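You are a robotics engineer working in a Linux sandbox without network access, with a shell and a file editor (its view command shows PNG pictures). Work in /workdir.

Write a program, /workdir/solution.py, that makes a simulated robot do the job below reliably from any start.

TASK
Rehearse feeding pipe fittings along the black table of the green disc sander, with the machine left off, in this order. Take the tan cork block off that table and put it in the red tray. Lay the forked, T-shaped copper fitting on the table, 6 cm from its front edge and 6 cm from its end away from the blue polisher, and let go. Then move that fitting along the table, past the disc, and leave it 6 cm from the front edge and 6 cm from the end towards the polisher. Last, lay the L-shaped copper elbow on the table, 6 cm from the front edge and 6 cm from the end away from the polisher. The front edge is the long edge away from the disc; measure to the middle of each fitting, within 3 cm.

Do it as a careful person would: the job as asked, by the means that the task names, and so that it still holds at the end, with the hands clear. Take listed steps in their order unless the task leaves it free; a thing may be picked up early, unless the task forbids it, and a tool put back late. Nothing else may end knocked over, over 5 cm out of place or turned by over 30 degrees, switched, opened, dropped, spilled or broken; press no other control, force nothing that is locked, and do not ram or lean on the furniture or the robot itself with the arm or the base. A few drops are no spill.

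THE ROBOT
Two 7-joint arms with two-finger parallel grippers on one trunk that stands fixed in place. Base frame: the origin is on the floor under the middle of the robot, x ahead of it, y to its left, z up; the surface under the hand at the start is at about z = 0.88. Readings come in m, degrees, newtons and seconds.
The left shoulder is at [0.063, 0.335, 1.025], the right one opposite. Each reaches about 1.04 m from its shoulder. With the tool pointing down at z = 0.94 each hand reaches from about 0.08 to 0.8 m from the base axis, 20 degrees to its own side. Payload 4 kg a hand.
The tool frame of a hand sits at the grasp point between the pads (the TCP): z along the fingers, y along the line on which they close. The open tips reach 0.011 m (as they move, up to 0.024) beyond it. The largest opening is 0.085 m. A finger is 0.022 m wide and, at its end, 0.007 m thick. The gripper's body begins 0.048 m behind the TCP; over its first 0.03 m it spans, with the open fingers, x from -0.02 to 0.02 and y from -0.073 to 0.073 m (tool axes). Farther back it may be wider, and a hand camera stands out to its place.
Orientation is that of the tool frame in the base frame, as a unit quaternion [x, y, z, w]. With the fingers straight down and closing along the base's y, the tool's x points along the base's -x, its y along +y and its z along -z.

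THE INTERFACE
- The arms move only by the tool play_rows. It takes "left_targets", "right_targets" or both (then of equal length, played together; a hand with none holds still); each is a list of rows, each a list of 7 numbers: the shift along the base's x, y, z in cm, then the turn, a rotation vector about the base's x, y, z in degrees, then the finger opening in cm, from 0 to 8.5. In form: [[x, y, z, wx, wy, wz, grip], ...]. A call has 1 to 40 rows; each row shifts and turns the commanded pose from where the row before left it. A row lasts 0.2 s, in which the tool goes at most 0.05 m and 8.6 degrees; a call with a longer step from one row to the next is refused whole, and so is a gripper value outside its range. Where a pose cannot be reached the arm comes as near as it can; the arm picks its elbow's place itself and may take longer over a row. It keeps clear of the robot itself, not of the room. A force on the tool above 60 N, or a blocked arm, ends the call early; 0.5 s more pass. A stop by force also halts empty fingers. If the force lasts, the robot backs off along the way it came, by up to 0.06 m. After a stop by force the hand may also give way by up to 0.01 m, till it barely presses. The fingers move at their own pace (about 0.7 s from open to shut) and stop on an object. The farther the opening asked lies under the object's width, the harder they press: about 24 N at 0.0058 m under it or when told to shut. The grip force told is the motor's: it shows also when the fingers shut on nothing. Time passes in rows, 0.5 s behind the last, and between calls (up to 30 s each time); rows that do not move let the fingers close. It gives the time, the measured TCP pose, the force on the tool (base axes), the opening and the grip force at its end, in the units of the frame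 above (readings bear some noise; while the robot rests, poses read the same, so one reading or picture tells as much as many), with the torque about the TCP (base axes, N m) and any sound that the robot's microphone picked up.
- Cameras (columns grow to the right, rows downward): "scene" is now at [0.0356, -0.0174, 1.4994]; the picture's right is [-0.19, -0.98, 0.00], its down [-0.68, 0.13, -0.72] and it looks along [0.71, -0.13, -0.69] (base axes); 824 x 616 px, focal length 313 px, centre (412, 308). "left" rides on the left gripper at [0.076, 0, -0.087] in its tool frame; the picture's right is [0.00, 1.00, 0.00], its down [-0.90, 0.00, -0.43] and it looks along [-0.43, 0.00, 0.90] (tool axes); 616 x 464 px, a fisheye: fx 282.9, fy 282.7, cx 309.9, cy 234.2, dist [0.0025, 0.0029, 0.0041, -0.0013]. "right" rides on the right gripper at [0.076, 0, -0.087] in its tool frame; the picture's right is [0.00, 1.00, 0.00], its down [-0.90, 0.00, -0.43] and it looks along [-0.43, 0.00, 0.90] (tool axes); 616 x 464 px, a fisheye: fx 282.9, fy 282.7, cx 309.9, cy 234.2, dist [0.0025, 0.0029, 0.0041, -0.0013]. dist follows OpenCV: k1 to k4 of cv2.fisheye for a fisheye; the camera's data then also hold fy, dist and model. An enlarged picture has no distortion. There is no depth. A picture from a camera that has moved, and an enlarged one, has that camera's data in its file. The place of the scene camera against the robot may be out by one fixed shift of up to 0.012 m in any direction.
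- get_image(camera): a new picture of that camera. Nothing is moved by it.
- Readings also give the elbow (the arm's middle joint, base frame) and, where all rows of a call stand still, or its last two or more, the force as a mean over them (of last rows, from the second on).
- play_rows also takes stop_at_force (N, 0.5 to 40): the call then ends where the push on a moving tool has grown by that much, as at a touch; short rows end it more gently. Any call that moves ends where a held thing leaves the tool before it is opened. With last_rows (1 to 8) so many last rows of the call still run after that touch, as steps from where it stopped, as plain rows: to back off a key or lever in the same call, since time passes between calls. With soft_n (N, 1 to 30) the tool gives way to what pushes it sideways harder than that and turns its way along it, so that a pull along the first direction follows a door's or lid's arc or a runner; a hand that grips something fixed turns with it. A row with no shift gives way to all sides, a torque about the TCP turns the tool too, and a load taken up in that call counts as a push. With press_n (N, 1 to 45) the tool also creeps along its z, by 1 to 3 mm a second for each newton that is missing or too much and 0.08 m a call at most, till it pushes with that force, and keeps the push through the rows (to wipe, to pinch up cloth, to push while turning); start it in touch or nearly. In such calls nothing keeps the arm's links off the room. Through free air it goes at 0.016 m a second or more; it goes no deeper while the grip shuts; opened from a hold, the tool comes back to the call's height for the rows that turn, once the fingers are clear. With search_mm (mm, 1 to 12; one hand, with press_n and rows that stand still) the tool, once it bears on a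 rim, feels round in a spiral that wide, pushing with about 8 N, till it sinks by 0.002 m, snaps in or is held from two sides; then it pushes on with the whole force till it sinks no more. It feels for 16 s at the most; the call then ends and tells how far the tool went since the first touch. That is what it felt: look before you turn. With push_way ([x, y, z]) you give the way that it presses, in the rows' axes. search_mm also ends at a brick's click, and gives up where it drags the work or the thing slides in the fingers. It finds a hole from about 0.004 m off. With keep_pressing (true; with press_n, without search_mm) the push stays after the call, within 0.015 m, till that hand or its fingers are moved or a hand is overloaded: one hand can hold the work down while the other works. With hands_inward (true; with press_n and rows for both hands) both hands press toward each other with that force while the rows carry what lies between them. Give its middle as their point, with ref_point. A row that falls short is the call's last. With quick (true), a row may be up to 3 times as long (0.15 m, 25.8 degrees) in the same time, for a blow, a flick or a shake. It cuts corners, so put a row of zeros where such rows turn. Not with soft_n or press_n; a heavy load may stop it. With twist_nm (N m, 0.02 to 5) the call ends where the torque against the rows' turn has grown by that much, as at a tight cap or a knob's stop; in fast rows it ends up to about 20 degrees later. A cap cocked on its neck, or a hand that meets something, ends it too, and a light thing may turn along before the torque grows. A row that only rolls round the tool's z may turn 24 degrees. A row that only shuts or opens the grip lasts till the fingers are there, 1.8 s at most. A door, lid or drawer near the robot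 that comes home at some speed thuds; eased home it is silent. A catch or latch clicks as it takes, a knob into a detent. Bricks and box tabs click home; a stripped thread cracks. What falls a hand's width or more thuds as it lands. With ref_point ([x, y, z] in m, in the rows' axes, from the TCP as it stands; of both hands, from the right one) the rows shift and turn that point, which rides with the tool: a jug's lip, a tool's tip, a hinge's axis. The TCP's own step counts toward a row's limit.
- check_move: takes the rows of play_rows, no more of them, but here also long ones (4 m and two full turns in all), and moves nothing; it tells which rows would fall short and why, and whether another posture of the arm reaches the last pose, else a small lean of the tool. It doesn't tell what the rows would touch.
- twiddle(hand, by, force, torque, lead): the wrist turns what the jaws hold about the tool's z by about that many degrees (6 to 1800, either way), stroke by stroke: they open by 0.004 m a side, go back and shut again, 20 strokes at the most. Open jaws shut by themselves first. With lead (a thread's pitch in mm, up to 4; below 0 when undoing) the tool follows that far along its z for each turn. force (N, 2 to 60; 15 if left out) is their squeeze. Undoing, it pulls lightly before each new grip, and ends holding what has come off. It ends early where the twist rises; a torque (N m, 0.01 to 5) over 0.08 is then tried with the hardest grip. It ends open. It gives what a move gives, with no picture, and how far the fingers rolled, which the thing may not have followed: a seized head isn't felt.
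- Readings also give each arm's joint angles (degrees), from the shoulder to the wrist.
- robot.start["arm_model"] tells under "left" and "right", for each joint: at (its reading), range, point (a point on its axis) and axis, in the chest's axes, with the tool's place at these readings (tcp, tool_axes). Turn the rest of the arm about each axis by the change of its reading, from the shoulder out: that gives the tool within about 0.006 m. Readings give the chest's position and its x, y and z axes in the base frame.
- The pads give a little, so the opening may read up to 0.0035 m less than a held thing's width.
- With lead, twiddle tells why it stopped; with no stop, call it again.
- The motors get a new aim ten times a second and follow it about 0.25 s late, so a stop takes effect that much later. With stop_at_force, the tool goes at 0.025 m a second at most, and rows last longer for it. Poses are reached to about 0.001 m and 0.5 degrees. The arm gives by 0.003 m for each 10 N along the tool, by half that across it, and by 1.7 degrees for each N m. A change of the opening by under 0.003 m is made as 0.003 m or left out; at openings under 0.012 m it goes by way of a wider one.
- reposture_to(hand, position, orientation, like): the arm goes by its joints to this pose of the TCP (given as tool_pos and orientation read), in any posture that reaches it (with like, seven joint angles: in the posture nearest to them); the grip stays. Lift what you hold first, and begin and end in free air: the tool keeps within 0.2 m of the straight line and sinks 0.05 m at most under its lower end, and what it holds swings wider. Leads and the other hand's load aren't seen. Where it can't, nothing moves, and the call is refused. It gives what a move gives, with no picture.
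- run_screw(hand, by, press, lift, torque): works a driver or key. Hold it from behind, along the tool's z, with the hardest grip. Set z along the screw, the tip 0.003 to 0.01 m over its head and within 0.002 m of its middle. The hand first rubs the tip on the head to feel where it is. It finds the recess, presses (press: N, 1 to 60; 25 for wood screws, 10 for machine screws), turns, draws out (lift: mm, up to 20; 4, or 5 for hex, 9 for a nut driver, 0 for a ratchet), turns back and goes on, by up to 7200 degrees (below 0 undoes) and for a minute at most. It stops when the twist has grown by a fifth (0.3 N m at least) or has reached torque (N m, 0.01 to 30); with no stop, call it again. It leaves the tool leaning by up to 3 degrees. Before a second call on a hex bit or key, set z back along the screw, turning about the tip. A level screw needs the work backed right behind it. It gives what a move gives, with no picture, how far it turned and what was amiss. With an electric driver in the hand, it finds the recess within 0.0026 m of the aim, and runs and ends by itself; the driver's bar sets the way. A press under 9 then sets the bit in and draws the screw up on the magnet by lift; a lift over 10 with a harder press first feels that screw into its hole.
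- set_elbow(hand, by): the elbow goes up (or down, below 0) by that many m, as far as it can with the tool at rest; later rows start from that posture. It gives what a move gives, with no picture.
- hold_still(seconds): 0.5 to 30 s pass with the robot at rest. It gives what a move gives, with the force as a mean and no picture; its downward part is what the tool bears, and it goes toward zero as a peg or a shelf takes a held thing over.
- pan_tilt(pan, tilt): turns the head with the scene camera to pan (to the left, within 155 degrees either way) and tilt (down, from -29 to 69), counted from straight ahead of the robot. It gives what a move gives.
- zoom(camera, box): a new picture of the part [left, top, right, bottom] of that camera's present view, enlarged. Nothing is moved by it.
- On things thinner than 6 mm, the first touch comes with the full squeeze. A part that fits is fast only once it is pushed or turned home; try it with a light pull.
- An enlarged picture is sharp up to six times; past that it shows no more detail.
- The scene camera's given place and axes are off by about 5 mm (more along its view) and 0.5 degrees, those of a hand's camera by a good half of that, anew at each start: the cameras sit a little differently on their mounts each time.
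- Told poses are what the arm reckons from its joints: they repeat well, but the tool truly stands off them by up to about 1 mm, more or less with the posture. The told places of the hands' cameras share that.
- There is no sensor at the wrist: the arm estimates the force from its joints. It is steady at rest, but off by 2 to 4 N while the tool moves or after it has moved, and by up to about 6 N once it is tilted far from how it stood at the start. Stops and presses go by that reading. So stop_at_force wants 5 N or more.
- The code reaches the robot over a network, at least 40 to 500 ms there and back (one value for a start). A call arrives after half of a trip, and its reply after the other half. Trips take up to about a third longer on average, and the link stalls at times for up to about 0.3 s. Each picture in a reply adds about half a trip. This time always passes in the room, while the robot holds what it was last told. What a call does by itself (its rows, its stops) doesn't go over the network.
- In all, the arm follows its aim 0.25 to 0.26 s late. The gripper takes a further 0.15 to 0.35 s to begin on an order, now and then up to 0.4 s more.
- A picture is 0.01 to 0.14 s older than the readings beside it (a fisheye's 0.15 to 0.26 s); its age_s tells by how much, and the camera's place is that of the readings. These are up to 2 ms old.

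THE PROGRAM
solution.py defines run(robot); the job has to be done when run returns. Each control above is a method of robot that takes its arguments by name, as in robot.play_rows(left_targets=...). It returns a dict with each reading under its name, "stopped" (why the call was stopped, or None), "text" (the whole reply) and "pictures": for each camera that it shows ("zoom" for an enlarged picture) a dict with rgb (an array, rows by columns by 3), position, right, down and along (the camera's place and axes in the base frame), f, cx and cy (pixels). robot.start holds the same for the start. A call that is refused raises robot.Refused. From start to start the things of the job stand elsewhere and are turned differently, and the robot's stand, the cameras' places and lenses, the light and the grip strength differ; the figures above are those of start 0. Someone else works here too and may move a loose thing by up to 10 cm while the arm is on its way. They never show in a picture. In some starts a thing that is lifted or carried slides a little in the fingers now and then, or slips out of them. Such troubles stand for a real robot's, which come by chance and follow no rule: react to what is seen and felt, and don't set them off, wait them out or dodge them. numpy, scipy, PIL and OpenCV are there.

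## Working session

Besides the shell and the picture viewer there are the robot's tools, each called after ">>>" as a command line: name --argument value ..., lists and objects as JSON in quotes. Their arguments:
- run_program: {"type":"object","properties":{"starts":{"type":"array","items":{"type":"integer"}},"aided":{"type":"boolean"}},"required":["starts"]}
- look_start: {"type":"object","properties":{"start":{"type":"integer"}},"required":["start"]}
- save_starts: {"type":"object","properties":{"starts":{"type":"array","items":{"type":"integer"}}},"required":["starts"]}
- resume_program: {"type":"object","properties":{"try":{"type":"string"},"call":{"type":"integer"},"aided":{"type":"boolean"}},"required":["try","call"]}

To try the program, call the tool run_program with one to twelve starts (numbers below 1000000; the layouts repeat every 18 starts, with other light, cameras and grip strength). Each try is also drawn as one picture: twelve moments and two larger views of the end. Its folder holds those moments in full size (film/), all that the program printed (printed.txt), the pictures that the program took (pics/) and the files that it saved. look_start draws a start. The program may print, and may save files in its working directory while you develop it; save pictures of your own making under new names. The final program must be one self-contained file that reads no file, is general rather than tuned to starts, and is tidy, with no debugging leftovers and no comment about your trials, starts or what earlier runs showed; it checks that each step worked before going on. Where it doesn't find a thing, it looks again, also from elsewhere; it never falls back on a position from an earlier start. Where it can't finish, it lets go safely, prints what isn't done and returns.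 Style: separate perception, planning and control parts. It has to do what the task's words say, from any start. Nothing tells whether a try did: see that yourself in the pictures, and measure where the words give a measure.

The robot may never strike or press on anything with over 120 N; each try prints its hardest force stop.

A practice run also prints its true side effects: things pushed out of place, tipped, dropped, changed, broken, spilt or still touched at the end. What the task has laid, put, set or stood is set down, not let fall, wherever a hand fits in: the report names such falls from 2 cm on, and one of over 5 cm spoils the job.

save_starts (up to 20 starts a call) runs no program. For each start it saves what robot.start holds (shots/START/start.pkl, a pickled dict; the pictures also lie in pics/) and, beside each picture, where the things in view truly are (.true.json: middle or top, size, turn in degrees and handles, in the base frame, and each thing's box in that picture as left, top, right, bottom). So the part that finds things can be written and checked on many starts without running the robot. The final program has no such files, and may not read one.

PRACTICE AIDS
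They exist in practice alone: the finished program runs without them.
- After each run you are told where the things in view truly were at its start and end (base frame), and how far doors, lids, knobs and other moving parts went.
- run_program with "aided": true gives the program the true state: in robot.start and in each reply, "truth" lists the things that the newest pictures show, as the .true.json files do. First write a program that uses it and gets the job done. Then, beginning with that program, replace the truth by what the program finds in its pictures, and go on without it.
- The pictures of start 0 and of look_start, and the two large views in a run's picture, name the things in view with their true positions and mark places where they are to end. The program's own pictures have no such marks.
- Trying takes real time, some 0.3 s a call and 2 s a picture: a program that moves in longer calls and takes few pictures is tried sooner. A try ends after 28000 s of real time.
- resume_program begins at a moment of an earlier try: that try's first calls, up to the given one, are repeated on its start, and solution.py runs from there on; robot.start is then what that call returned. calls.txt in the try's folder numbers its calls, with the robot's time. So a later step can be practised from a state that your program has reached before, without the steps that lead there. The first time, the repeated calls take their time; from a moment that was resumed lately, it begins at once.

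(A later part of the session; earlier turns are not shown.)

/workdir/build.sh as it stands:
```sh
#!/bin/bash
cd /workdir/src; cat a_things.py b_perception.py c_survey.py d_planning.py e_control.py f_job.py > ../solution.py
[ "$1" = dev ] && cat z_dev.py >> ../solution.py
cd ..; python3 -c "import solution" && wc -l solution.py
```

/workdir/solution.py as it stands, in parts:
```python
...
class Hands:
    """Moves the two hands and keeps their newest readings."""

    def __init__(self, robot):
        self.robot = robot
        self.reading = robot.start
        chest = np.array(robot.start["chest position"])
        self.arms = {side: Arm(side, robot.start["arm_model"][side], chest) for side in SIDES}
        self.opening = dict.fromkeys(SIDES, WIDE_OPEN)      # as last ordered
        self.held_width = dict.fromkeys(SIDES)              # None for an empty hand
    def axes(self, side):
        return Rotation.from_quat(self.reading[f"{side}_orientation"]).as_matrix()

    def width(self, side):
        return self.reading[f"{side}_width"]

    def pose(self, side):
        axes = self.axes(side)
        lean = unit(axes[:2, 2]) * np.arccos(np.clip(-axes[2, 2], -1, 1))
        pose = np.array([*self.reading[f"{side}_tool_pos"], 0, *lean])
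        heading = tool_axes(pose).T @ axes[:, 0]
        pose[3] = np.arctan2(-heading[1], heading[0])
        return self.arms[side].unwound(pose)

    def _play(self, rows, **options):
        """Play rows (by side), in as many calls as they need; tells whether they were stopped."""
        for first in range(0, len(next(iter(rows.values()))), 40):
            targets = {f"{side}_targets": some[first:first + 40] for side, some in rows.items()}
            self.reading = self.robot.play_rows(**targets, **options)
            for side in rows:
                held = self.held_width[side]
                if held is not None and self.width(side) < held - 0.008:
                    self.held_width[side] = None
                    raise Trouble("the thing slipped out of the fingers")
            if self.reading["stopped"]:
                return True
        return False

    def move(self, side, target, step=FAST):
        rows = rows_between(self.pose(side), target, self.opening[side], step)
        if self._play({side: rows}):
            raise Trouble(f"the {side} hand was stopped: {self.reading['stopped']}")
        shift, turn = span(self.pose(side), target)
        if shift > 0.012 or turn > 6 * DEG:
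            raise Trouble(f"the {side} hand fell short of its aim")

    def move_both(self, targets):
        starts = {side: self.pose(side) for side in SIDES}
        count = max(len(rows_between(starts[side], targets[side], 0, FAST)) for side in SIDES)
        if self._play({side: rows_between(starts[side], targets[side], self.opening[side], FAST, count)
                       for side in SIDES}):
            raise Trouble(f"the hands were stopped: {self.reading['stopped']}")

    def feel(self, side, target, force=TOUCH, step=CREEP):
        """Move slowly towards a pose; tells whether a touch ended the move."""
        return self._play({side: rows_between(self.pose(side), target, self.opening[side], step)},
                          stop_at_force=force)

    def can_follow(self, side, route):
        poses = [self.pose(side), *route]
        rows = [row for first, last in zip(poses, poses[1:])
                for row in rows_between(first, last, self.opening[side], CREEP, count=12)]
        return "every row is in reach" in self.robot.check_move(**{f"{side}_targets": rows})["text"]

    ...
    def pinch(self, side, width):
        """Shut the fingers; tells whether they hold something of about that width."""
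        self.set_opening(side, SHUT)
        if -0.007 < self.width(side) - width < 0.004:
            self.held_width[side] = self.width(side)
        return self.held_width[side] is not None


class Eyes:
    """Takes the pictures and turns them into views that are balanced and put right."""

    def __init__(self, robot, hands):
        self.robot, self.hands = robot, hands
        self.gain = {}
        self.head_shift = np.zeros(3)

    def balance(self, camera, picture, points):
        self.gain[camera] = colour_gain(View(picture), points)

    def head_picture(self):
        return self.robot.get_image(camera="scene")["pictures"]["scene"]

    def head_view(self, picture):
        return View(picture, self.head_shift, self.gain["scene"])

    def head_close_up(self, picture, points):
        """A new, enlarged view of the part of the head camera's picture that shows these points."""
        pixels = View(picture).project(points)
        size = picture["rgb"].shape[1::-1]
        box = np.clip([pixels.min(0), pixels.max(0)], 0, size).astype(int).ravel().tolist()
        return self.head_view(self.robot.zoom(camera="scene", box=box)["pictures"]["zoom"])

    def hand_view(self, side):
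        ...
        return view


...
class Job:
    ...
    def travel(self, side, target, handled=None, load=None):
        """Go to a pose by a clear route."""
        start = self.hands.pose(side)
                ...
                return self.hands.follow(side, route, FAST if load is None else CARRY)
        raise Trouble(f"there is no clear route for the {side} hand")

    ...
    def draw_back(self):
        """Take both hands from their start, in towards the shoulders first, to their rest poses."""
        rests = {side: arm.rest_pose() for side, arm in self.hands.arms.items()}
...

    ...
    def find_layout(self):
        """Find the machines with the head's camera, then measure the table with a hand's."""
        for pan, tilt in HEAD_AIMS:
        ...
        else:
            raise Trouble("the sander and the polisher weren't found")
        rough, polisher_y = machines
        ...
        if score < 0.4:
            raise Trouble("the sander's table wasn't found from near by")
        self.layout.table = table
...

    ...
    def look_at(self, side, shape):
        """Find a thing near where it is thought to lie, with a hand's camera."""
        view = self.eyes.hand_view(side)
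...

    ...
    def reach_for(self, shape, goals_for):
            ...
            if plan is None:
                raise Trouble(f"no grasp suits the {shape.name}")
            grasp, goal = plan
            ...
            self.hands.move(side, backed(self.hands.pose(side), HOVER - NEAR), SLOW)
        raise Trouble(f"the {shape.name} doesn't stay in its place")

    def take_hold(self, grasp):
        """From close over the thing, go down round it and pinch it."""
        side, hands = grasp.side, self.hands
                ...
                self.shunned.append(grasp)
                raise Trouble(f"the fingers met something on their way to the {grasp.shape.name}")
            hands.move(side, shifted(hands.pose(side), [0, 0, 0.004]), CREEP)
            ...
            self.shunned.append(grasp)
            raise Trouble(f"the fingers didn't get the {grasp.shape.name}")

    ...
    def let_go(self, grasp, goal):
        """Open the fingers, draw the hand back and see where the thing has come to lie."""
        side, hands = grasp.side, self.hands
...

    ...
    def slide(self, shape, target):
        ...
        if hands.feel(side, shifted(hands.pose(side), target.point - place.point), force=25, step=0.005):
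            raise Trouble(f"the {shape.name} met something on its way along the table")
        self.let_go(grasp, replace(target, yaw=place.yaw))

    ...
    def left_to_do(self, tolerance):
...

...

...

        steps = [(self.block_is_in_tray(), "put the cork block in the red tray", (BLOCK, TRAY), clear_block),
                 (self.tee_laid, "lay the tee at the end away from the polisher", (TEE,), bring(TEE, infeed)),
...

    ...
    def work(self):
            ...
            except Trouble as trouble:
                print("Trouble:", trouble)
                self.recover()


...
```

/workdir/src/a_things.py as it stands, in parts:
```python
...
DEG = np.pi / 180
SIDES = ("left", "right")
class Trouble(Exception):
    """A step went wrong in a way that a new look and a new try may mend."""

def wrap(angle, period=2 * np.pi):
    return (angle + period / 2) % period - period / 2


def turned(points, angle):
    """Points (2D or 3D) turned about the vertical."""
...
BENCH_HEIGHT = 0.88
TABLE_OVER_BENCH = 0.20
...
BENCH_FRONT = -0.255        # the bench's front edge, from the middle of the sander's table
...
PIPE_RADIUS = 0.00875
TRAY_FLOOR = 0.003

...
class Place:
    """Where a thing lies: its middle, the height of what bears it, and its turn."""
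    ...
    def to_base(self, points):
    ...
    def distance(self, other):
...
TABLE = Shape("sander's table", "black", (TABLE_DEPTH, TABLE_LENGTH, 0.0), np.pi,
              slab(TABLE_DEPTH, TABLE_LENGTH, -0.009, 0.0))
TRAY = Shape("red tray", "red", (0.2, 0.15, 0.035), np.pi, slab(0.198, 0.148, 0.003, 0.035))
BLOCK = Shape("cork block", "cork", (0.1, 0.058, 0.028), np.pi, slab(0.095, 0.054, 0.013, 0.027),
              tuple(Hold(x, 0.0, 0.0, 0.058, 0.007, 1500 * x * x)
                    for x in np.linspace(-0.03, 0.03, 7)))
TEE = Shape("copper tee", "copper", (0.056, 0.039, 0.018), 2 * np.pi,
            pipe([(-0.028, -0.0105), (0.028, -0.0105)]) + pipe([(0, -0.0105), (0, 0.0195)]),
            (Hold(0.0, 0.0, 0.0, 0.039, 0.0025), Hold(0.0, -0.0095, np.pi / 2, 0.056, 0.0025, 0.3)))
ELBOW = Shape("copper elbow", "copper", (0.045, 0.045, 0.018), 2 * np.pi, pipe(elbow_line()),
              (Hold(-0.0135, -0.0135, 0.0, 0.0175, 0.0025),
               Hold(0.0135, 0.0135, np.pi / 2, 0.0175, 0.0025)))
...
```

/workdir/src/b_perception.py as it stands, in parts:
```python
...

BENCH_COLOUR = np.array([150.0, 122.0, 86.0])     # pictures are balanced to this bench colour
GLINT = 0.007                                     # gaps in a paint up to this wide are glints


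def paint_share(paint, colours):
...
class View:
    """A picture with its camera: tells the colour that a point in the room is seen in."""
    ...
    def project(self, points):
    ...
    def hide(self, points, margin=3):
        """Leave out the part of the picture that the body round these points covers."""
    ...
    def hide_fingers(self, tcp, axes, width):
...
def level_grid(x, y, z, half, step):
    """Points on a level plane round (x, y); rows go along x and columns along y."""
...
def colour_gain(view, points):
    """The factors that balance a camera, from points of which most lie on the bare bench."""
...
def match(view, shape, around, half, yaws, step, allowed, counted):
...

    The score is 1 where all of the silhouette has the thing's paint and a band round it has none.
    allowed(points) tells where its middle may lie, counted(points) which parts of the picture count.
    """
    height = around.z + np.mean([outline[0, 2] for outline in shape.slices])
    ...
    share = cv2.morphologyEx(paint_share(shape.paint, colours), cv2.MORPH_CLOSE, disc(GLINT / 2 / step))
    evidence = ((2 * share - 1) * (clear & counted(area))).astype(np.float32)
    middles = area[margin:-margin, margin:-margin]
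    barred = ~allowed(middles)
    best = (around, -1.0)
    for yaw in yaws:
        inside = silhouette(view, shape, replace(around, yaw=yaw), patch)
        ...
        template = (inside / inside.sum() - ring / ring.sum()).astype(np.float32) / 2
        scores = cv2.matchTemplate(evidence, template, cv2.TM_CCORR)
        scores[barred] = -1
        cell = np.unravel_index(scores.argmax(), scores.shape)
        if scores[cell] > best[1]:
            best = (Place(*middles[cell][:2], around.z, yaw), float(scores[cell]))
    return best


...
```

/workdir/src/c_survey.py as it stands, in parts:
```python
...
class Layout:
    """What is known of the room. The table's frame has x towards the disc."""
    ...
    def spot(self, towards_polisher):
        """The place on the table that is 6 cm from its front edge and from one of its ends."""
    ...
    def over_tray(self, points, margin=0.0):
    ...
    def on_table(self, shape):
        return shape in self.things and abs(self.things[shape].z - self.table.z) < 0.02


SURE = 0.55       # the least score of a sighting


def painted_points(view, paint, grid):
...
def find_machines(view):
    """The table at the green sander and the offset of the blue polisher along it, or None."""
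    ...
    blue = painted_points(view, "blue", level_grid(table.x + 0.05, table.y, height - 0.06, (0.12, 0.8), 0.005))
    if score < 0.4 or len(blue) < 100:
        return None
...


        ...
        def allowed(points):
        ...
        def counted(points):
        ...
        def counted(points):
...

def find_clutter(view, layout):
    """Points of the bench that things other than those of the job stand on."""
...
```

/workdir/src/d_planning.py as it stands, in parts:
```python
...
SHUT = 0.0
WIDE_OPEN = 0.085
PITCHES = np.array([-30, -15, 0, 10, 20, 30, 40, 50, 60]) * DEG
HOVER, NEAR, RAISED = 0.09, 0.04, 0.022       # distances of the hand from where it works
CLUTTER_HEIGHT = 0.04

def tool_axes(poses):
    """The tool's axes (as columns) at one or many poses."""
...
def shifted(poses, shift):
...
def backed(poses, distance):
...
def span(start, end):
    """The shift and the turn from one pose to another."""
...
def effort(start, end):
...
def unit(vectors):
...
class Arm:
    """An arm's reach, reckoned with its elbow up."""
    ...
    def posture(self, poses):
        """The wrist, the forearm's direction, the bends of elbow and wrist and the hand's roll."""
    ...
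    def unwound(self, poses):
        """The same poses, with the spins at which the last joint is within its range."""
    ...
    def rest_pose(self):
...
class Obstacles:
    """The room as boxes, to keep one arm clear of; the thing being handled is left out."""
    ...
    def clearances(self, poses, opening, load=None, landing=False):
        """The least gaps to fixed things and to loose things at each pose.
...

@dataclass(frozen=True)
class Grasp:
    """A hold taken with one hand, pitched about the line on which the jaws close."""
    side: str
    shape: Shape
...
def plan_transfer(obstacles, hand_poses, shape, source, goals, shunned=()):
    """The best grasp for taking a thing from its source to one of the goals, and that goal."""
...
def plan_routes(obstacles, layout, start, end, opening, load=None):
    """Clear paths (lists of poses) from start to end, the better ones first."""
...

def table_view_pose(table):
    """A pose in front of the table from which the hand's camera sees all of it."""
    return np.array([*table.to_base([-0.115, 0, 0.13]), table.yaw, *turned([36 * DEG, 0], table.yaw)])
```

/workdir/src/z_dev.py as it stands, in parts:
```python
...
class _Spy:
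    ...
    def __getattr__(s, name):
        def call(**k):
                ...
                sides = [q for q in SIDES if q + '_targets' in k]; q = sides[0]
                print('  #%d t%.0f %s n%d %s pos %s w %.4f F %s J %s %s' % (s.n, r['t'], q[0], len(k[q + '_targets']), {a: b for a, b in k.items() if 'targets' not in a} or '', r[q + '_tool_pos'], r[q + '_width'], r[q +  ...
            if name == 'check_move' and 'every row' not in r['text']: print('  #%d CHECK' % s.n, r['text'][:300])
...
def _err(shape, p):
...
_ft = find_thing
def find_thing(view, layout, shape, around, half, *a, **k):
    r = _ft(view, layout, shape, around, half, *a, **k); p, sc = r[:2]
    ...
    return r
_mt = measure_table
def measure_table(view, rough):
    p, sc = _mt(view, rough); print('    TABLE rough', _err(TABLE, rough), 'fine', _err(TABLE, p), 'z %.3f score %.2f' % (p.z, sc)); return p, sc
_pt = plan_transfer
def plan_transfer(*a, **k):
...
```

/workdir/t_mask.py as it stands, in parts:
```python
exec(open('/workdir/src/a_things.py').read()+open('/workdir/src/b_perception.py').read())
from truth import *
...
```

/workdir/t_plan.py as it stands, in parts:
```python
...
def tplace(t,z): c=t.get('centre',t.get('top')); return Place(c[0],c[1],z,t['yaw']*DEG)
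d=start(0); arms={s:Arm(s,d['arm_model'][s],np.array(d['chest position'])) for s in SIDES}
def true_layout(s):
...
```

```bash
cd /workdir; cp -r src src_v1; python3 - <<'EOF'
import re
p='src/a_things.py'; s=open(p).read()
s=s.replace("TRAY_FLOOR = 0.003","TRAY_FLOOR = 0.004")
open(p,'w').write(s)

p='src/b_perception.py'; s=open(p).read()
s=s.replace('''    The score is 1 where all of the silhouette has the thing's paint and a band round it has none.
    allowed(points) tells where its middle may lie, counted(points) which parts of the picture count.
''','''    The score is 1 where all that shows of the silhouette has the thing's paint and a band round it has none.
    allowed(points) tells where its middle may lie, counted(points) which parts of the picture count.
''')
s=s.replace('''    evidence = ((2 * share - 1) * (clear & counted(area))).astype(np.float32)
''','''    clear &= counted(area)
    evidence = ((2 * share - 1) * clear).astype(np.float32)
''')
s=s.replace('''    best = (around, -1.0)
    for yaw in yaws:''','''    best, best_sum, best_score = around, -1.0, -1.0
    for yaw in yaws:''')
s=s.replace('''        scores = cv2.matchTemplate(evidence, template, cv2.TM_CCORR)
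        scores[barred] = -1
        cell = np.unravel_index(scores.argmax(), scores.shape)
        if scores[cell] > best[1]:
            best = (Place(*middles[cell][:2], around.z, yaw), float(scores[cell]))
    return best
''','''        sums = cv2.matchTemplate(evidence, template, cv2.TM_CCORR)
        sums[barred] = -1
        row, column = np.unravel_index(sums.argmax(), sums.shape)
        if sums[row, column] > best_sum:
            shown = np.sum(np.abs(template) * clear[row:row + len(patch), column:column + len(patch)])
            best, best_sum = Place(*middles[row, column, :2], around.z, yaw), sums[row, column]
            best_score = float(best_sum / max(shown, LEAST_SHOWN))
    return best, best_score
''')
s=s.replace('''GLINT = 0.007                                     # gaps in a paint up to this wide are glints
''','''GLINT = 0.007                                     # gaps in a paint up to this wide are glints
LEAST_SHOWN = 0.65                                # the share of a thing that has to show for a full score
''')
open(p,'w').write(s)

p='src/c_survey.py'; s=open(p).read()
i=s.index('def measure_table'); j=s.index('def find_thing')
s=s[:i]+s[j:]
open(p,'w').write(s)

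p='src/d_planning.py'; s=open(p).read()
s=s.replace("HOVER, NEAR, RAISED = 0.09, 0.04, 0.022       # distances of the hand from where it works",
"HOVER, NEAR, RAISED = 0.09, 0.04, 0.022       # distances of the hand from where it works\nOVER_RIM = 0.065                              # of a thing over the tray's floor, before it is lowered")
s+='''

def search_poses(table):
    """Poses from which a hand's camera sees the table, and the bench beside and under it."""
    lean = turned([35 * DEG, 0], table.yaw)
    return [table_view_pose(table)] + [np.array([*table.to_base([-0.24, along, -0.06]), table.yaw, *lean])
                                       for along in (0.0, 0.25, -0.25, -0.5)]
'''
open(p,'w').write(s)
EOF
cat > src/e_control.py <<'EOF'


# ======================================================================================
# Control
# ======================================================================================

FAST, CARRY, SLOW, GENTLE, CREEP = 0.04, 0.03, 0.012, 0.005, 0.002      # the longest shift in a row
LONGEST_TURN = 7.5 * DEG
TOUCH, SNAG = 7.0, 25.0       # newtons


def rows_between(start, end, opening, step, count=None):
    """Rows of play_rows from one pose to another; the faster ones ease in and out."""
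    shift, turn = span(start, end)
    count = count or int(np.ceil(max(shift / step, turn / LONGEST_TURN * FAST / max(step, CARRY), 1)))
    paces = np.ones(count) if step <= GENTLE else np.minimum(np.convolve(np.ones(count), np.ones(3) / 3), 1)
    poses = start + np.outer(np.append(0, np.cumsum(paces)) / paces.sum(), end - start)
    turns = Rotation.from_matrix(tool_axes(poses))
    return np.c_[100 * np.diff(poses[:, :3], axis=0), (turns[1:] * turns[:-1].inv()).as_rotvec(degrees=True),
                 np.full(len(paces), 100 * opening)].tolist()


class Hands:
    """Moves the two hands and keeps their newest readings."""

    def __init__(self, robot):
        self.robot = robot
        self.reading = robot.start
        chest = np.array(robot.start["chest position"])
        self.arms = {side: Arm(side, robot.start["arm_model"][side], chest) for side in SIDES}
        self.opening = dict.fromkeys(SIDES, WIDE_OPEN)      # as last ordered
        self.held_width = dict.fromkeys(SIDES)              # None for an empty hand

    def axes(self, side):
        return Rotation.from_quat(self.reading[f"{side}_orientation"]).as_matrix()

    def width(self, side):
        return self.reading[f"{side}_width"]

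    def holds(self, side):
        return self.held_width[side] is not None

    def pose(self, side):
        axes = self.axes(side)
        lean = unit(axes[:2, 2]) * np.arccos(np.clip(-axes[2, 2], -1, 1))
        pose = np.array([*self.reading[f"{side}_tool_pos"], 0, *lean])
        heading = tool_axes(pose).T @ axes[:, 0]
        pose[3] = np.arctan2(-heading[1], heading[0])
        return self.arms[side].unwound(pose)

    def _play(self, rows, **options):
        """Play rows (by side), in as many calls as they need; tells whether they were stopped."""
        for first in range(0, len(next(iter(rows.values()))), 40):
            targets = {f"{side}_targets": some[first:first + 40] for side, some in rows.items()}
            self.reading = self.robot.play_rows(**targets, **options)
            for side in rows:
                if self.holds(side) and self.width(side) < self.held_width[side] / 2:
                    self.held_width[side] = None
                    raise Trouble("the thing slipped out of the fingers")
            if self.reading["stopped"]:
                return True
        return False

    def move(self, side, target, step=FAST):
        rows = rows_between(self.pose(side), target, self.opening[side], step)
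        if self._play({side: rows}):
            raise Trouble(f"the {side} hand was stopped: {self.reading['stopped']}")
        shift, turn = span(self.pose(side), target)
        if shift > 0.012 or turn > 6 * DEG:
            raise Trouble(f"the {side} hand fell short of its aim")

    def move_both(self, targets):
        starts = {side: self.pose(side) for side in SIDES}
        count = max(len(rows_between(starts[side], targets[side], 0, FAST)) for side in SIDES)
        if self._play({side: rows_between(starts[side], targets[side], self.opening[side], FAST, count)
                       for side in SIDES}):
            raise Trouble(f"the hands were stopped: {self.reading['stopped']}")

    def feel(self, side, target, step, force=TOUCH):
        """Move slowly towards a pose; tells whether a touch ended the move."""
        return self._play({side: rows_between(self.pose(side), target, self.opening[side], step)},
                          stop_at_force=force)

    def can_follow(self, side, route):
        poses = [self.pose(side), *route]
        rows = [row for first, last in zip(poses, poses[1:])
                for row in rows_between(first, last, self.opening[side], CREEP, count=12)]
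        return "every row is in reach" in self.robot.check_move(**{f"{side}_targets": rows})["text"]

    def follow(self, side, route, step):
        for pose in route:
            if effort(self.pose(side), pose) > 0.003:
                self.move(side, pose, step)

    def set_opening(self, side, opening):
        self.held_width[side] = None
        if opening != self.opening[side]:
            self.opening[side] = opening
            self._play({side: [[0, 0, 0, 0, 0, 0, 100 * opening]]})

    def pinch(self, side, width):
        """Shut the fingers; tells whether they hold something of about that width."""
        self.set_opening(side, SHUT)
        if -0.007 < self.width(side) - width < 0.004:
            self.held_width[side] = self.width(side)
        return self.holds(side)


class Eyes:
    """Takes the pictures and turns them into views that are balanced and put right."""

    def __init__(self, robot, hands):
        self.robot, self.hands = robot, hands
        self.gain = {}
        self.head_shift = np.zeros(3)

    def balance(self, camera, picture, points):
        self.gain[camera] = colour_gain(View(picture), points)

    def head_picture(self):
        return self.robot.get_image(camera="scene")["pictures"]["scene"]

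    def head_view(self, picture):
        return View(picture, self.head_shift, self.gain["scene"])

    def head_close_up(self, points):
        """An enlarged view of the part of the head camera's picture that shows these points."""
        picture = self.head_picture()
        pixels = View(picture).project(points)
        size = picture["rgb"].shape[1::-1]
        box = np.clip([pixels.min(0), pixels.max(0)], 0, size).astype(int).ravel().tolist()
        return self.head_view(self.robot.zoom(camera="scene", box=box)["pictures"]["zoom"])

    def hand_view(self, side, load=None):
        """A view from a hand's camera, without the parts that the fingers and their load cover."""
        view = View(self.robot.get_image(camera=side)["pictures"][side], gain=self.gain[side])
        tcp, axes = self.hands.pose(side)[:3], self.hands.axes(side)
        view.hide_fingers(tcp, axes, self.hands.width(side))
        if load is not None:
            view.hide(np.vstack([load[:, :3] + load[:, 3:] * corner for corner in product((-1, 1), repeat=3)])
                      @ axes.T + tcp)
        return view
EOF
cat > src/f_job.py <<'EOF'


# ======================================================================================
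# The job
# ======================================================================================

HEAD_AIMS = ((-3, 50), (15, 45), (-20, 55))      # pan and tilt in degrees
STEPS = ("put the cork block in the red tray",
         "lay the tee on the table at the end away from the polisher",
         "move the tee along the table to the end towards the polisher",
         "lay the elbow on the table at the end away from the polisher")
AIM, ACCEPTED = 0.012, 0.02       # how far a fitting may be off its spot: as it is laid, and later on
MOST_ROUNDS = 24


def turns_of(place):
    return [replace(place, yaw=place.yaw + turn) for turn in np.arange(0, 360, 15) * DEG]


class Job:
    def __init__(self, robot):
        self.robot = robot
        self.hands = Hands(robot)
        self.eyes = Eyes(robot, self.hands)
        self.layout = None
        self.grasp = None          # the one that was last reached for
        self.shunned = []          # grasps that have failed
        self.tee_fed = False       # it has been moved along the table from one spot to the other

    # ---- moving about

    def obstacles(self, side, handled=None):
        arms = self.hands.arms
        return Obstacles(self.layout, arms[side], arms[other(side)], handled)

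    def pose_for(self, grasp, place):
        return self.hands.arms[grasp.side].unwound(grasp.pose(place))

    def travel(self, side, target):
        """Go to a pose by a clear route."""
        hands = self.hands
        if effort(hands.pose(side), target) < 0.004:
            return
        handled, load, step = (self.grasp.shape, self.grasp.load(), CARRY) if hands.holds(side) else (None, None, FAST)
        for route in plan_routes(self.obstacles(side, handled), self.layout,
                                 hands.pose(side), target, hands.width(side), load):
            if hands.can_follow(side, route):
                return hands.follow(side, route, step)
        raise Trouble(f"there is no clear route for the {side} hand")

    def park(self, side):
        self.travel(side, self.hands.arms[side].rest_pose())

    def draw_back(self):
        """Take both hands from their start, in towards the shoulders first, to their rest poses."""
        rests = {side: arm.rest_pose() for side, arm in self.hands.arms.items()}
        halfway = {}
        for side, arm in self.hands.arms.items():
            halfway[side] = rests[side].copy()
            halfway[side][3] += 0.7 * arm.posture(self.hands.pose(side))[4]
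        self.hands.move_both(halfway)
        self.hands.move_both(rests)

    # ---- looking

    def view_from(self, pose):
        """Take the nearer hand to a pose; gives what its camera sees from there."""
        side = min(SIDES, key=lambda s: np.linalg.norm(self.hands.arms[s].shoulder - pose[:3]))
        self.park(other(side))
        self.hands.set_opening(side, WIDE_OPEN)
        self.travel(side, self.hands.arms[side].unwound(pose))
        return self.eyes.hand_view(side)

    def find_layout(self):
        """Find the machines with the head's camera, then measure the table with a hand's."""
        for pan, tilt in HEAD_AIMS:
            self.robot.pan_tilt(pan=pan, tilt=tilt)
            picture = self.eyes.head_picture()
            self.eyes.balance("scene", picture, level_grid(0.45, 0, BENCH_HEIGHT, (0.08, 0.4), 0.01))
            machines = find_machines(self.eyes.head_view(picture))
            if machines:
                break
        else:
            raise Trouble("the sander and the polisher weren't found")
        rough, polisher_y = machines
        bare_bench = rough.to_base(level_grid(-0.17, 0, -TABLE_OVER_BENCH, (0.07, 0.3), 0.01))
        for camera, first in {**self.robot.start["pictures"], "scene": picture}.items():
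            self.eyes.balance(camera, first, bare_bench)
        self.layout = Layout(rough, polisher_y, {}, np.zeros((0, 2)))
        for along in (0.0, 0.06, -0.06):
            table, score = find_table(self.view_from(table_view_pose(rough, along)), rough, (0.04, 0.04))
            if score > TABLE_SURE:
                self.layout.table = table
                self.eyes.head_shift = table.point - rough.point
                return
        raise Trouble("the sander's table wasn't found from near by")

    def survey(self):
        """With both hands at rest, find the loose things with the head's camera."""
        for side in SIDES:
            self.park(side)
        layout = self.layout
        corners = layout.table.to_base(list(product((BENCH_FRONT, 0.1), (-0.65, 0.45), (-TABLE_OVER_BENCH, 0))))
        view = self.eyes.head_close_up(corners)
        layout.things = {}
        for shape in (TRAY, BLOCK, TEE, ELBOW):
            if place := find_anywhere(view, layout, shape):
                layout.things[shape] = place
        layout.clutter = find_clutter(view, layout)

    def place_of(self, shape):
        """Where a thing lies; if that isn't known, the hands' cameras search for it."""
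        for pose in search_poses(self.layout.table):
            if shape not in self.layout.things and (place := find_anywhere(self.view_from(pose), self.layout, shape)):
                self.layout.things[shape] = place
        if shape not in self.layout.things:
            raise Lost(f"the {shape.name} can't be found")
        return self.layout.things[shape]

    def look_at(self, side, shape):
        """Find a thing near where it is thought to lie, with a hand's camera."""
        old = self.layout.things[shape]
        view = self.eyes.hand_view(side, self.grasp.load() if self.hands.holds(side) else None)
        place, score = find_thing(view, self.layout, shape, old, (0.13, 0.13))
        if score < SURE:
            raise Trouble(f"the {shape.name} isn't seen where it was")
        self.layout.things[shape] = replace(place, yaw=old.yaw + wrap(place.yaw - old.yaw, shape.period))
        return self.layout.things[shape]

    # ---- handling

    def reach_for(self, shape, goals_for):
        """Bring an open hand close over a thing, following it if it is moved; gives the goal that suits the grasp."""
        hands = self.hands
        for _ in range(5):
            place = self.place_of(shape)
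            plan = plan_transfer({side: self.obstacles(side, shape) for side in SIDES},
                                 {side: hands.pose(side) for side in SIDES},
                                 shape, place, goals_for(place), self.shunned)
            if plan is None:
                raise Trouble(f"no grasp suits the {shape.name}")
            grasp, goal = plan
            self.grasp, side = grasp, grasp.side
            self.park(other(side))
            hands.set_opening(side, grasp.opening)
            self.travel(side, backed(self.pose_for(grasp, place), HOVER))
            seen = self.look_at(side, shape)
            if seen.distance(place) > 0.015 or abs(seen.yaw - place.yaw) > 10 * DEG:
                continue
            hands.move(side, backed(self.pose_for(grasp, seen), NEAR), SLOW)
            again = self.look_at(side, shape)
            if again.distance(seen) < 0.008 and abs(again.yaw - seen.yaw) < 10 * DEG:
                return goal
            hands.move(side, backed(hands.pose(side), HOVER - NEAR), SLOW)
        raise Trouble(f"the {shape.name} doesn't stay in its place")

    def take_hold(self):
        """From close over the thing, go down round it and pinch it."""
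        grasp, hands = self.grasp, self.hands
        side, pose = grasp.side, self.pose_for(grasp, self.layout.things[grasp.shape])
        hands.move(side, backed(pose, NEAR - 0.005), SLOW)
        if hands.feel(side, pose, GENTLE):
            if hands.pose(side)[2] > pose[2] + 0.006:
                raise Trouble(f"the fingers met something on their way to the {grasp.shape.name}")
            hands.move(side, shifted(hands.pose(side), [0, 0, 0.004]), CREEP)
        if not hands.pinch(side, grasp.hold.width):
            raise Trouble(f"the fingers didn't get the {grasp.shape.name}")

    def lift(self, height):
        side = self.grasp.side
        self.hands.move(side, shifted(self.hands.pose(side), [0, 0, height]), SLOW)

    def lower(self, goal):
        """From over the goal, lower the held thing till it is borne; tells how far over the goal that is."""
        side, pose = self.grasp.side, self.pose_for(self.grasp, goal)
        if not (self.hands.feel(side, shifted(pose, [0, 0, 0.01]), GENTLE)
                or self.hands.feel(side, shifted(pose, [0, 0, -0.015]), CREEP)):
            raise Trouble(f"nothing bears the {self.grasp.shape.name} where it is to lie")
        return self.hands.pose(side)[2] - pose[2]

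    def let_go(self, place):
        """Open the fingers, draw the hand back and see where the thing has come to lie."""
        grasp, hands = self.grasp, self.hands
        hands.set_opening(grasp.side, grasp.opening)
        self.layout.things[grasp.shape] = place
        hands.move(grasp.side, backed(hands.pose(grasp.side), HOVER), SLOW)
        return self.look_at(grasp.side, grasp.shape)

    def put_in_tray(self, shape):
        def middle_of(tray, yaw):
            return Place(tray.x, tray.y, self.layout.bench_height + TRAY_FLOOR, yaw)

        tray = self.place_of(TRAY)
        goal = self.reach_for(shape, lambda place: turns_of(middle_of(tray, tray.yaw)))
        side = self.grasp.side
        self.take_hold()
        self.lift(RAISED)
        for _ in range(4):
            over = shifted(self.pose_for(self.grasp, goal), [0, 0, OVER_RIM])
            self.travel(side, over)
            aimed, goal = goal, middle_of(self.look_at(side, TRAY), goal.yaw)
            if goal.distance(aimed) > 0.02:
                continue
            self.hands.move(side, shifted(self.pose_for(self.grasp, goal), [0, 0, OVER_RIM - 0.01]), SLOW)
            if self.lower(goal) < TRAY.size[2] - 0.012:
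                return self.let_go(goal)
            self.lift(RAISED)
        raise Trouble(f"the {shape.name} doesn't go into the tray")

    def lay(self, shape, spot):
        goal = self.reach_for(shape, lambda place: turns_of(spot))
        self.take_hold()
        self.lift(RAISED)
        self.travel(self.grasp.side, shifted(self.pose_for(self.grasp, goal), [0, 0, RAISED]))
        self.lower(goal)
        return self.let_go(goal)

    def slide(self, shape, spot):
        """Move a fitting over the table, bearing lightly on it; gives where it lay and where it lies now."""
        self.reach_for(shape, lambda place: [replace(spot, yaw=place.yaw)])
        side, hands, place = self.grasp.side, self.hands, self.layout.things[shape]
        self.take_hold()
        hands.move(side, shifted(hands.pose(side), [0, 0, -0.0015]), CREEP)
        if hands.feel(side, shifted(hands.pose(side), spot.point - place.point), GENTLE, SNAG):
            raise Trouble(f"the {shape.name} met something on its way along the table")
        return place, self.let_go(replace(spot, yaw=place.yaw))

    def bring(self, shape, spot):
        self.place_of(shape)
        (self.slide if self.layout.on_table(shape) else self.lay)(shape, spot)

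    def feed_tee(self, infeed, outfeed):
        start, end = self.slide(TEE, outfeed)
        self.tee_fed = start.distance(infeed) < 0.03 and end.distance(outfeed) < 0.05

    # ---- getting out of trouble

    def put_back(self):
        """Set the held thing down where it was taken from, or else on what is right under it."""
        grasp, hands = self.grasp, self.hands
        source = self.layout.things[grasp.shape]
        try:
            self.lift(RAISED)
            self.travel(grasp.side, shifted(self.pose_for(grasp, source), [0, 0, RAISED]))
            self.lower(source)
        except Trouble:
            if hands.holds(grasp.side):
                pose = hands.pose(grasp.side)
                hands.feel(grasp.side, shifted(pose, [0, 0, self.layout.bench_height - pose[2]]), GENTLE)

    def free_hands(self):
        """Let go safely and draw the working hand back from its work."""
        if self.grasp is None:
            return
        side, hands = self.grasp.side, self.hands
        if hands.holds(side):
            self.put_back()
        hands.set_opening(side, self.grasp.opening)
        pose = hands.pose(side)
        if self.obstacles(side).clearances(pose, self.grasp.opening)[0] < 0.02:
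            hands.move(side, backed(pose, NEAR), SLOW)
        self.grasp = None

    # ---- the order of the work

    def lies_at(self, shape, spot, tolerance):
        return shape in self.layout.things and self.layout.things[shape].distance(spot) < tolerance

    def steps_done(self, tolerance):
        layout = self.layout
        infeed, outfeed = layout.spot(towards_polisher=False), layout.spot(towards_polisher=True)
        return [layout.in_tray(BLOCK),
                self.tee_fed or self.lies_at(TEE, infeed, tolerance),
                self.tee_fed and self.lies_at(TEE, outfeed, tolerance),
                self.lies_at(ELBOW, infeed, tolerance)]

    def do_step(self, number):
        infeed, outfeed = self.layout.spot(towards_polisher=False), self.layout.spot(towards_polisher=True)
        print("Now:", STEPS[number])
        if number == 0:
            self.put_in_tray(BLOCK)
        elif number == 1:
            self.bring(TEE, infeed)
        elif number == 2 and not self.tee_fed:
            self.feed_tee(infeed, outfeed)
        elif number == 2:
            self.bring(TEE, outfeed)
        else:
            self.bring(ELBOW, infeed)

    def work(self):
        """Do the first step that isn't done, over and over, till a last look shows them all done."""
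        self.draw_back()
        self.find_layout()
        self.survey()
        tolerance = ACCEPTED
        for _ in range(MOST_ROUNDS):
            done = self.steps_done(tolerance)
            if all(done) and tolerance == ACCEPTED:
                return
            try:
                if not all(done):
                    self.do_step(done.index(False))
                    tolerance = AIM
                    continue
            except Lost:
                raise
            except Trouble as trouble:
                print("Trouble:", trouble)
                self.shunned.append(self.grasp)
                self.free_hands()
            self.survey()
            tolerance = ACCEPTED

    def wind_up(self):
        """Leave the hands empty and clear, and tell what isn't done."""
        if self.layout is not None:
            try:
                self.free_hands()
                for side in SIDES:
                    self.park(side)
            except (Trouble, self.robot.Refused) as trouble:
                print("The hands can't be parked:", trouble)
        done = self.steps_done(ACCEPTED) if self.layout is not None else [False] * len(STEPS)
        for step, is_done in zip(STEPS, done):
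            print("Done:" if is_done else "Not done:", step)


def run(robot):
    job = Job(robot)
    try:
        job.work()
    except (Trouble, robot.Refused) as trouble:
        print("Giving up:", trouble)
    job.wind_up()
EOF
python3 - <<'EOF'
p='/workdir/src/a_things.py'; s=open(p).read()
s=s.replace('''def wrap(angle''','''class Lost(Trouble):
    """A thing that is needed isn't seen from anywhere."""


def other(side):
    return SIDES[side == "left"]


def wrap(angle''',1)
open(p,'w').write(s)
p='/workdir/src/c_survey.py'; s=open(p).read()
s=s.replace('''SURE = 0.55       # the least score of a sighting
''','''SURE, TABLE_SURE = 0.55, 0.4       # the least score of a sighting; the glossy table scores lower
''')
s=s.replace("if score < 0.4 or len(blue)","if score < TABLE_SURE or len(blue)")
s=s.replace('''abs(self.things[shape].z - self.table.z) < 0.02

''','''abs(self.things[shape].z - self.table.z) < 0.02

    def in_tray(self, shape):
        return shape in self.things and not self.on_table(shape) and self.over_tray(self.things[shape].point, -0.025)

''',1)
s=s.replace('''def find_clutter''','''def find_anywhere(view, layout, shape):
    """Where on the bench or the table a loose thing lies, or None."""
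    bench = Place(*layout.table.to_base([-0.02, 0, -TABLE_OVER_BENCH]), 0)
    sightings = [find_thing(view, layout, shape, bench, (0.25, 0.7))]
    if shape is not TRAY:
        sightings.append(find_thing(view, layout, shape, layout.table, (0.09, 0.16)))
    place, score = max(sightings, key=lambda sighting: sighting[1])
    return place if score > SURE else None


def find_clutter''')
s=s.replace("@dataclass\nclass Layout","\n\n@dataclass\nclass Layout") if not s.startswith("\n") else s
open(p,'w').write(s)
p='/workdir/src/d_planning.py'; s=open(p).read()
s=s.replace('''def table_view_pose(table):''','''def table_view_pose(table, along=0.0):''').replace("table.to_base([-0.115, 0, 0.13])","table.to_base([-0.115, along, 0.13])")
open(p,'w').write(s)
p='/workdir/src/z_dev.py'; s=open(p).read()
i=s.index('_mt = measure_table'); j=s.index('_pt = plan_transfer')
s=s[:i]+'''_mt = find_table
def find_table(view, around, half):
    p, sc = _mt(view, around, half); print('    TABLE', _err(TABLE, p), '(%.3f %.3f %.1f) score %.2f' % (p.x, p.y, p.yaw / DEG, sc)); return p, sc
'''+s[j:]
s=s.replace("('STOP ' + str(r['stopped']))","('STOP ' + str(r['stopped'])[:200])")
open(p,'w').write(s)
EOF
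./build.sh dev; sed -n 1,12p src/c_survey.py; tail -5 src/b_perception.py
```

```text
1266 solution.py


@dataclass
class Layout:
    """What is known of the room. The table's frame has x towards the disc."""
    table: Place
    polisher_y: float       # along the table, from its middle
    things: dict
    clutter: np.ndarray     # points (n x 2) of the bench that other low things cover

    @property
    def bench_height(self):
        place, score = match(view, shape, place, (2 * step, 2 * step), yaws, step / finer, allowed, counted)
        step, turn = step / finer, turn / 4
    return place, score
```

```bash
cd /workdir; ./build.sh dev; grep -n "class Lost\|def other\|def find_anywhere\|def search_poses\|def in_tray\|TABLE_SURE" solution.py
```

```text
1266 solution.py
22:class Lost(Trouble):
26:def other(side):
353:    def in_tray(self, shape):
357:SURE, TABLE_SURE = 0.55, 0.4       # the least score of a sighting; the glossy table scores lower
380:    if score < TABLE_SURE or len(blue) < 100:
408:def find_anywhere(view, layout, shape):
729:def search_poses(table):
967:            if score > TABLE_SURE:
```

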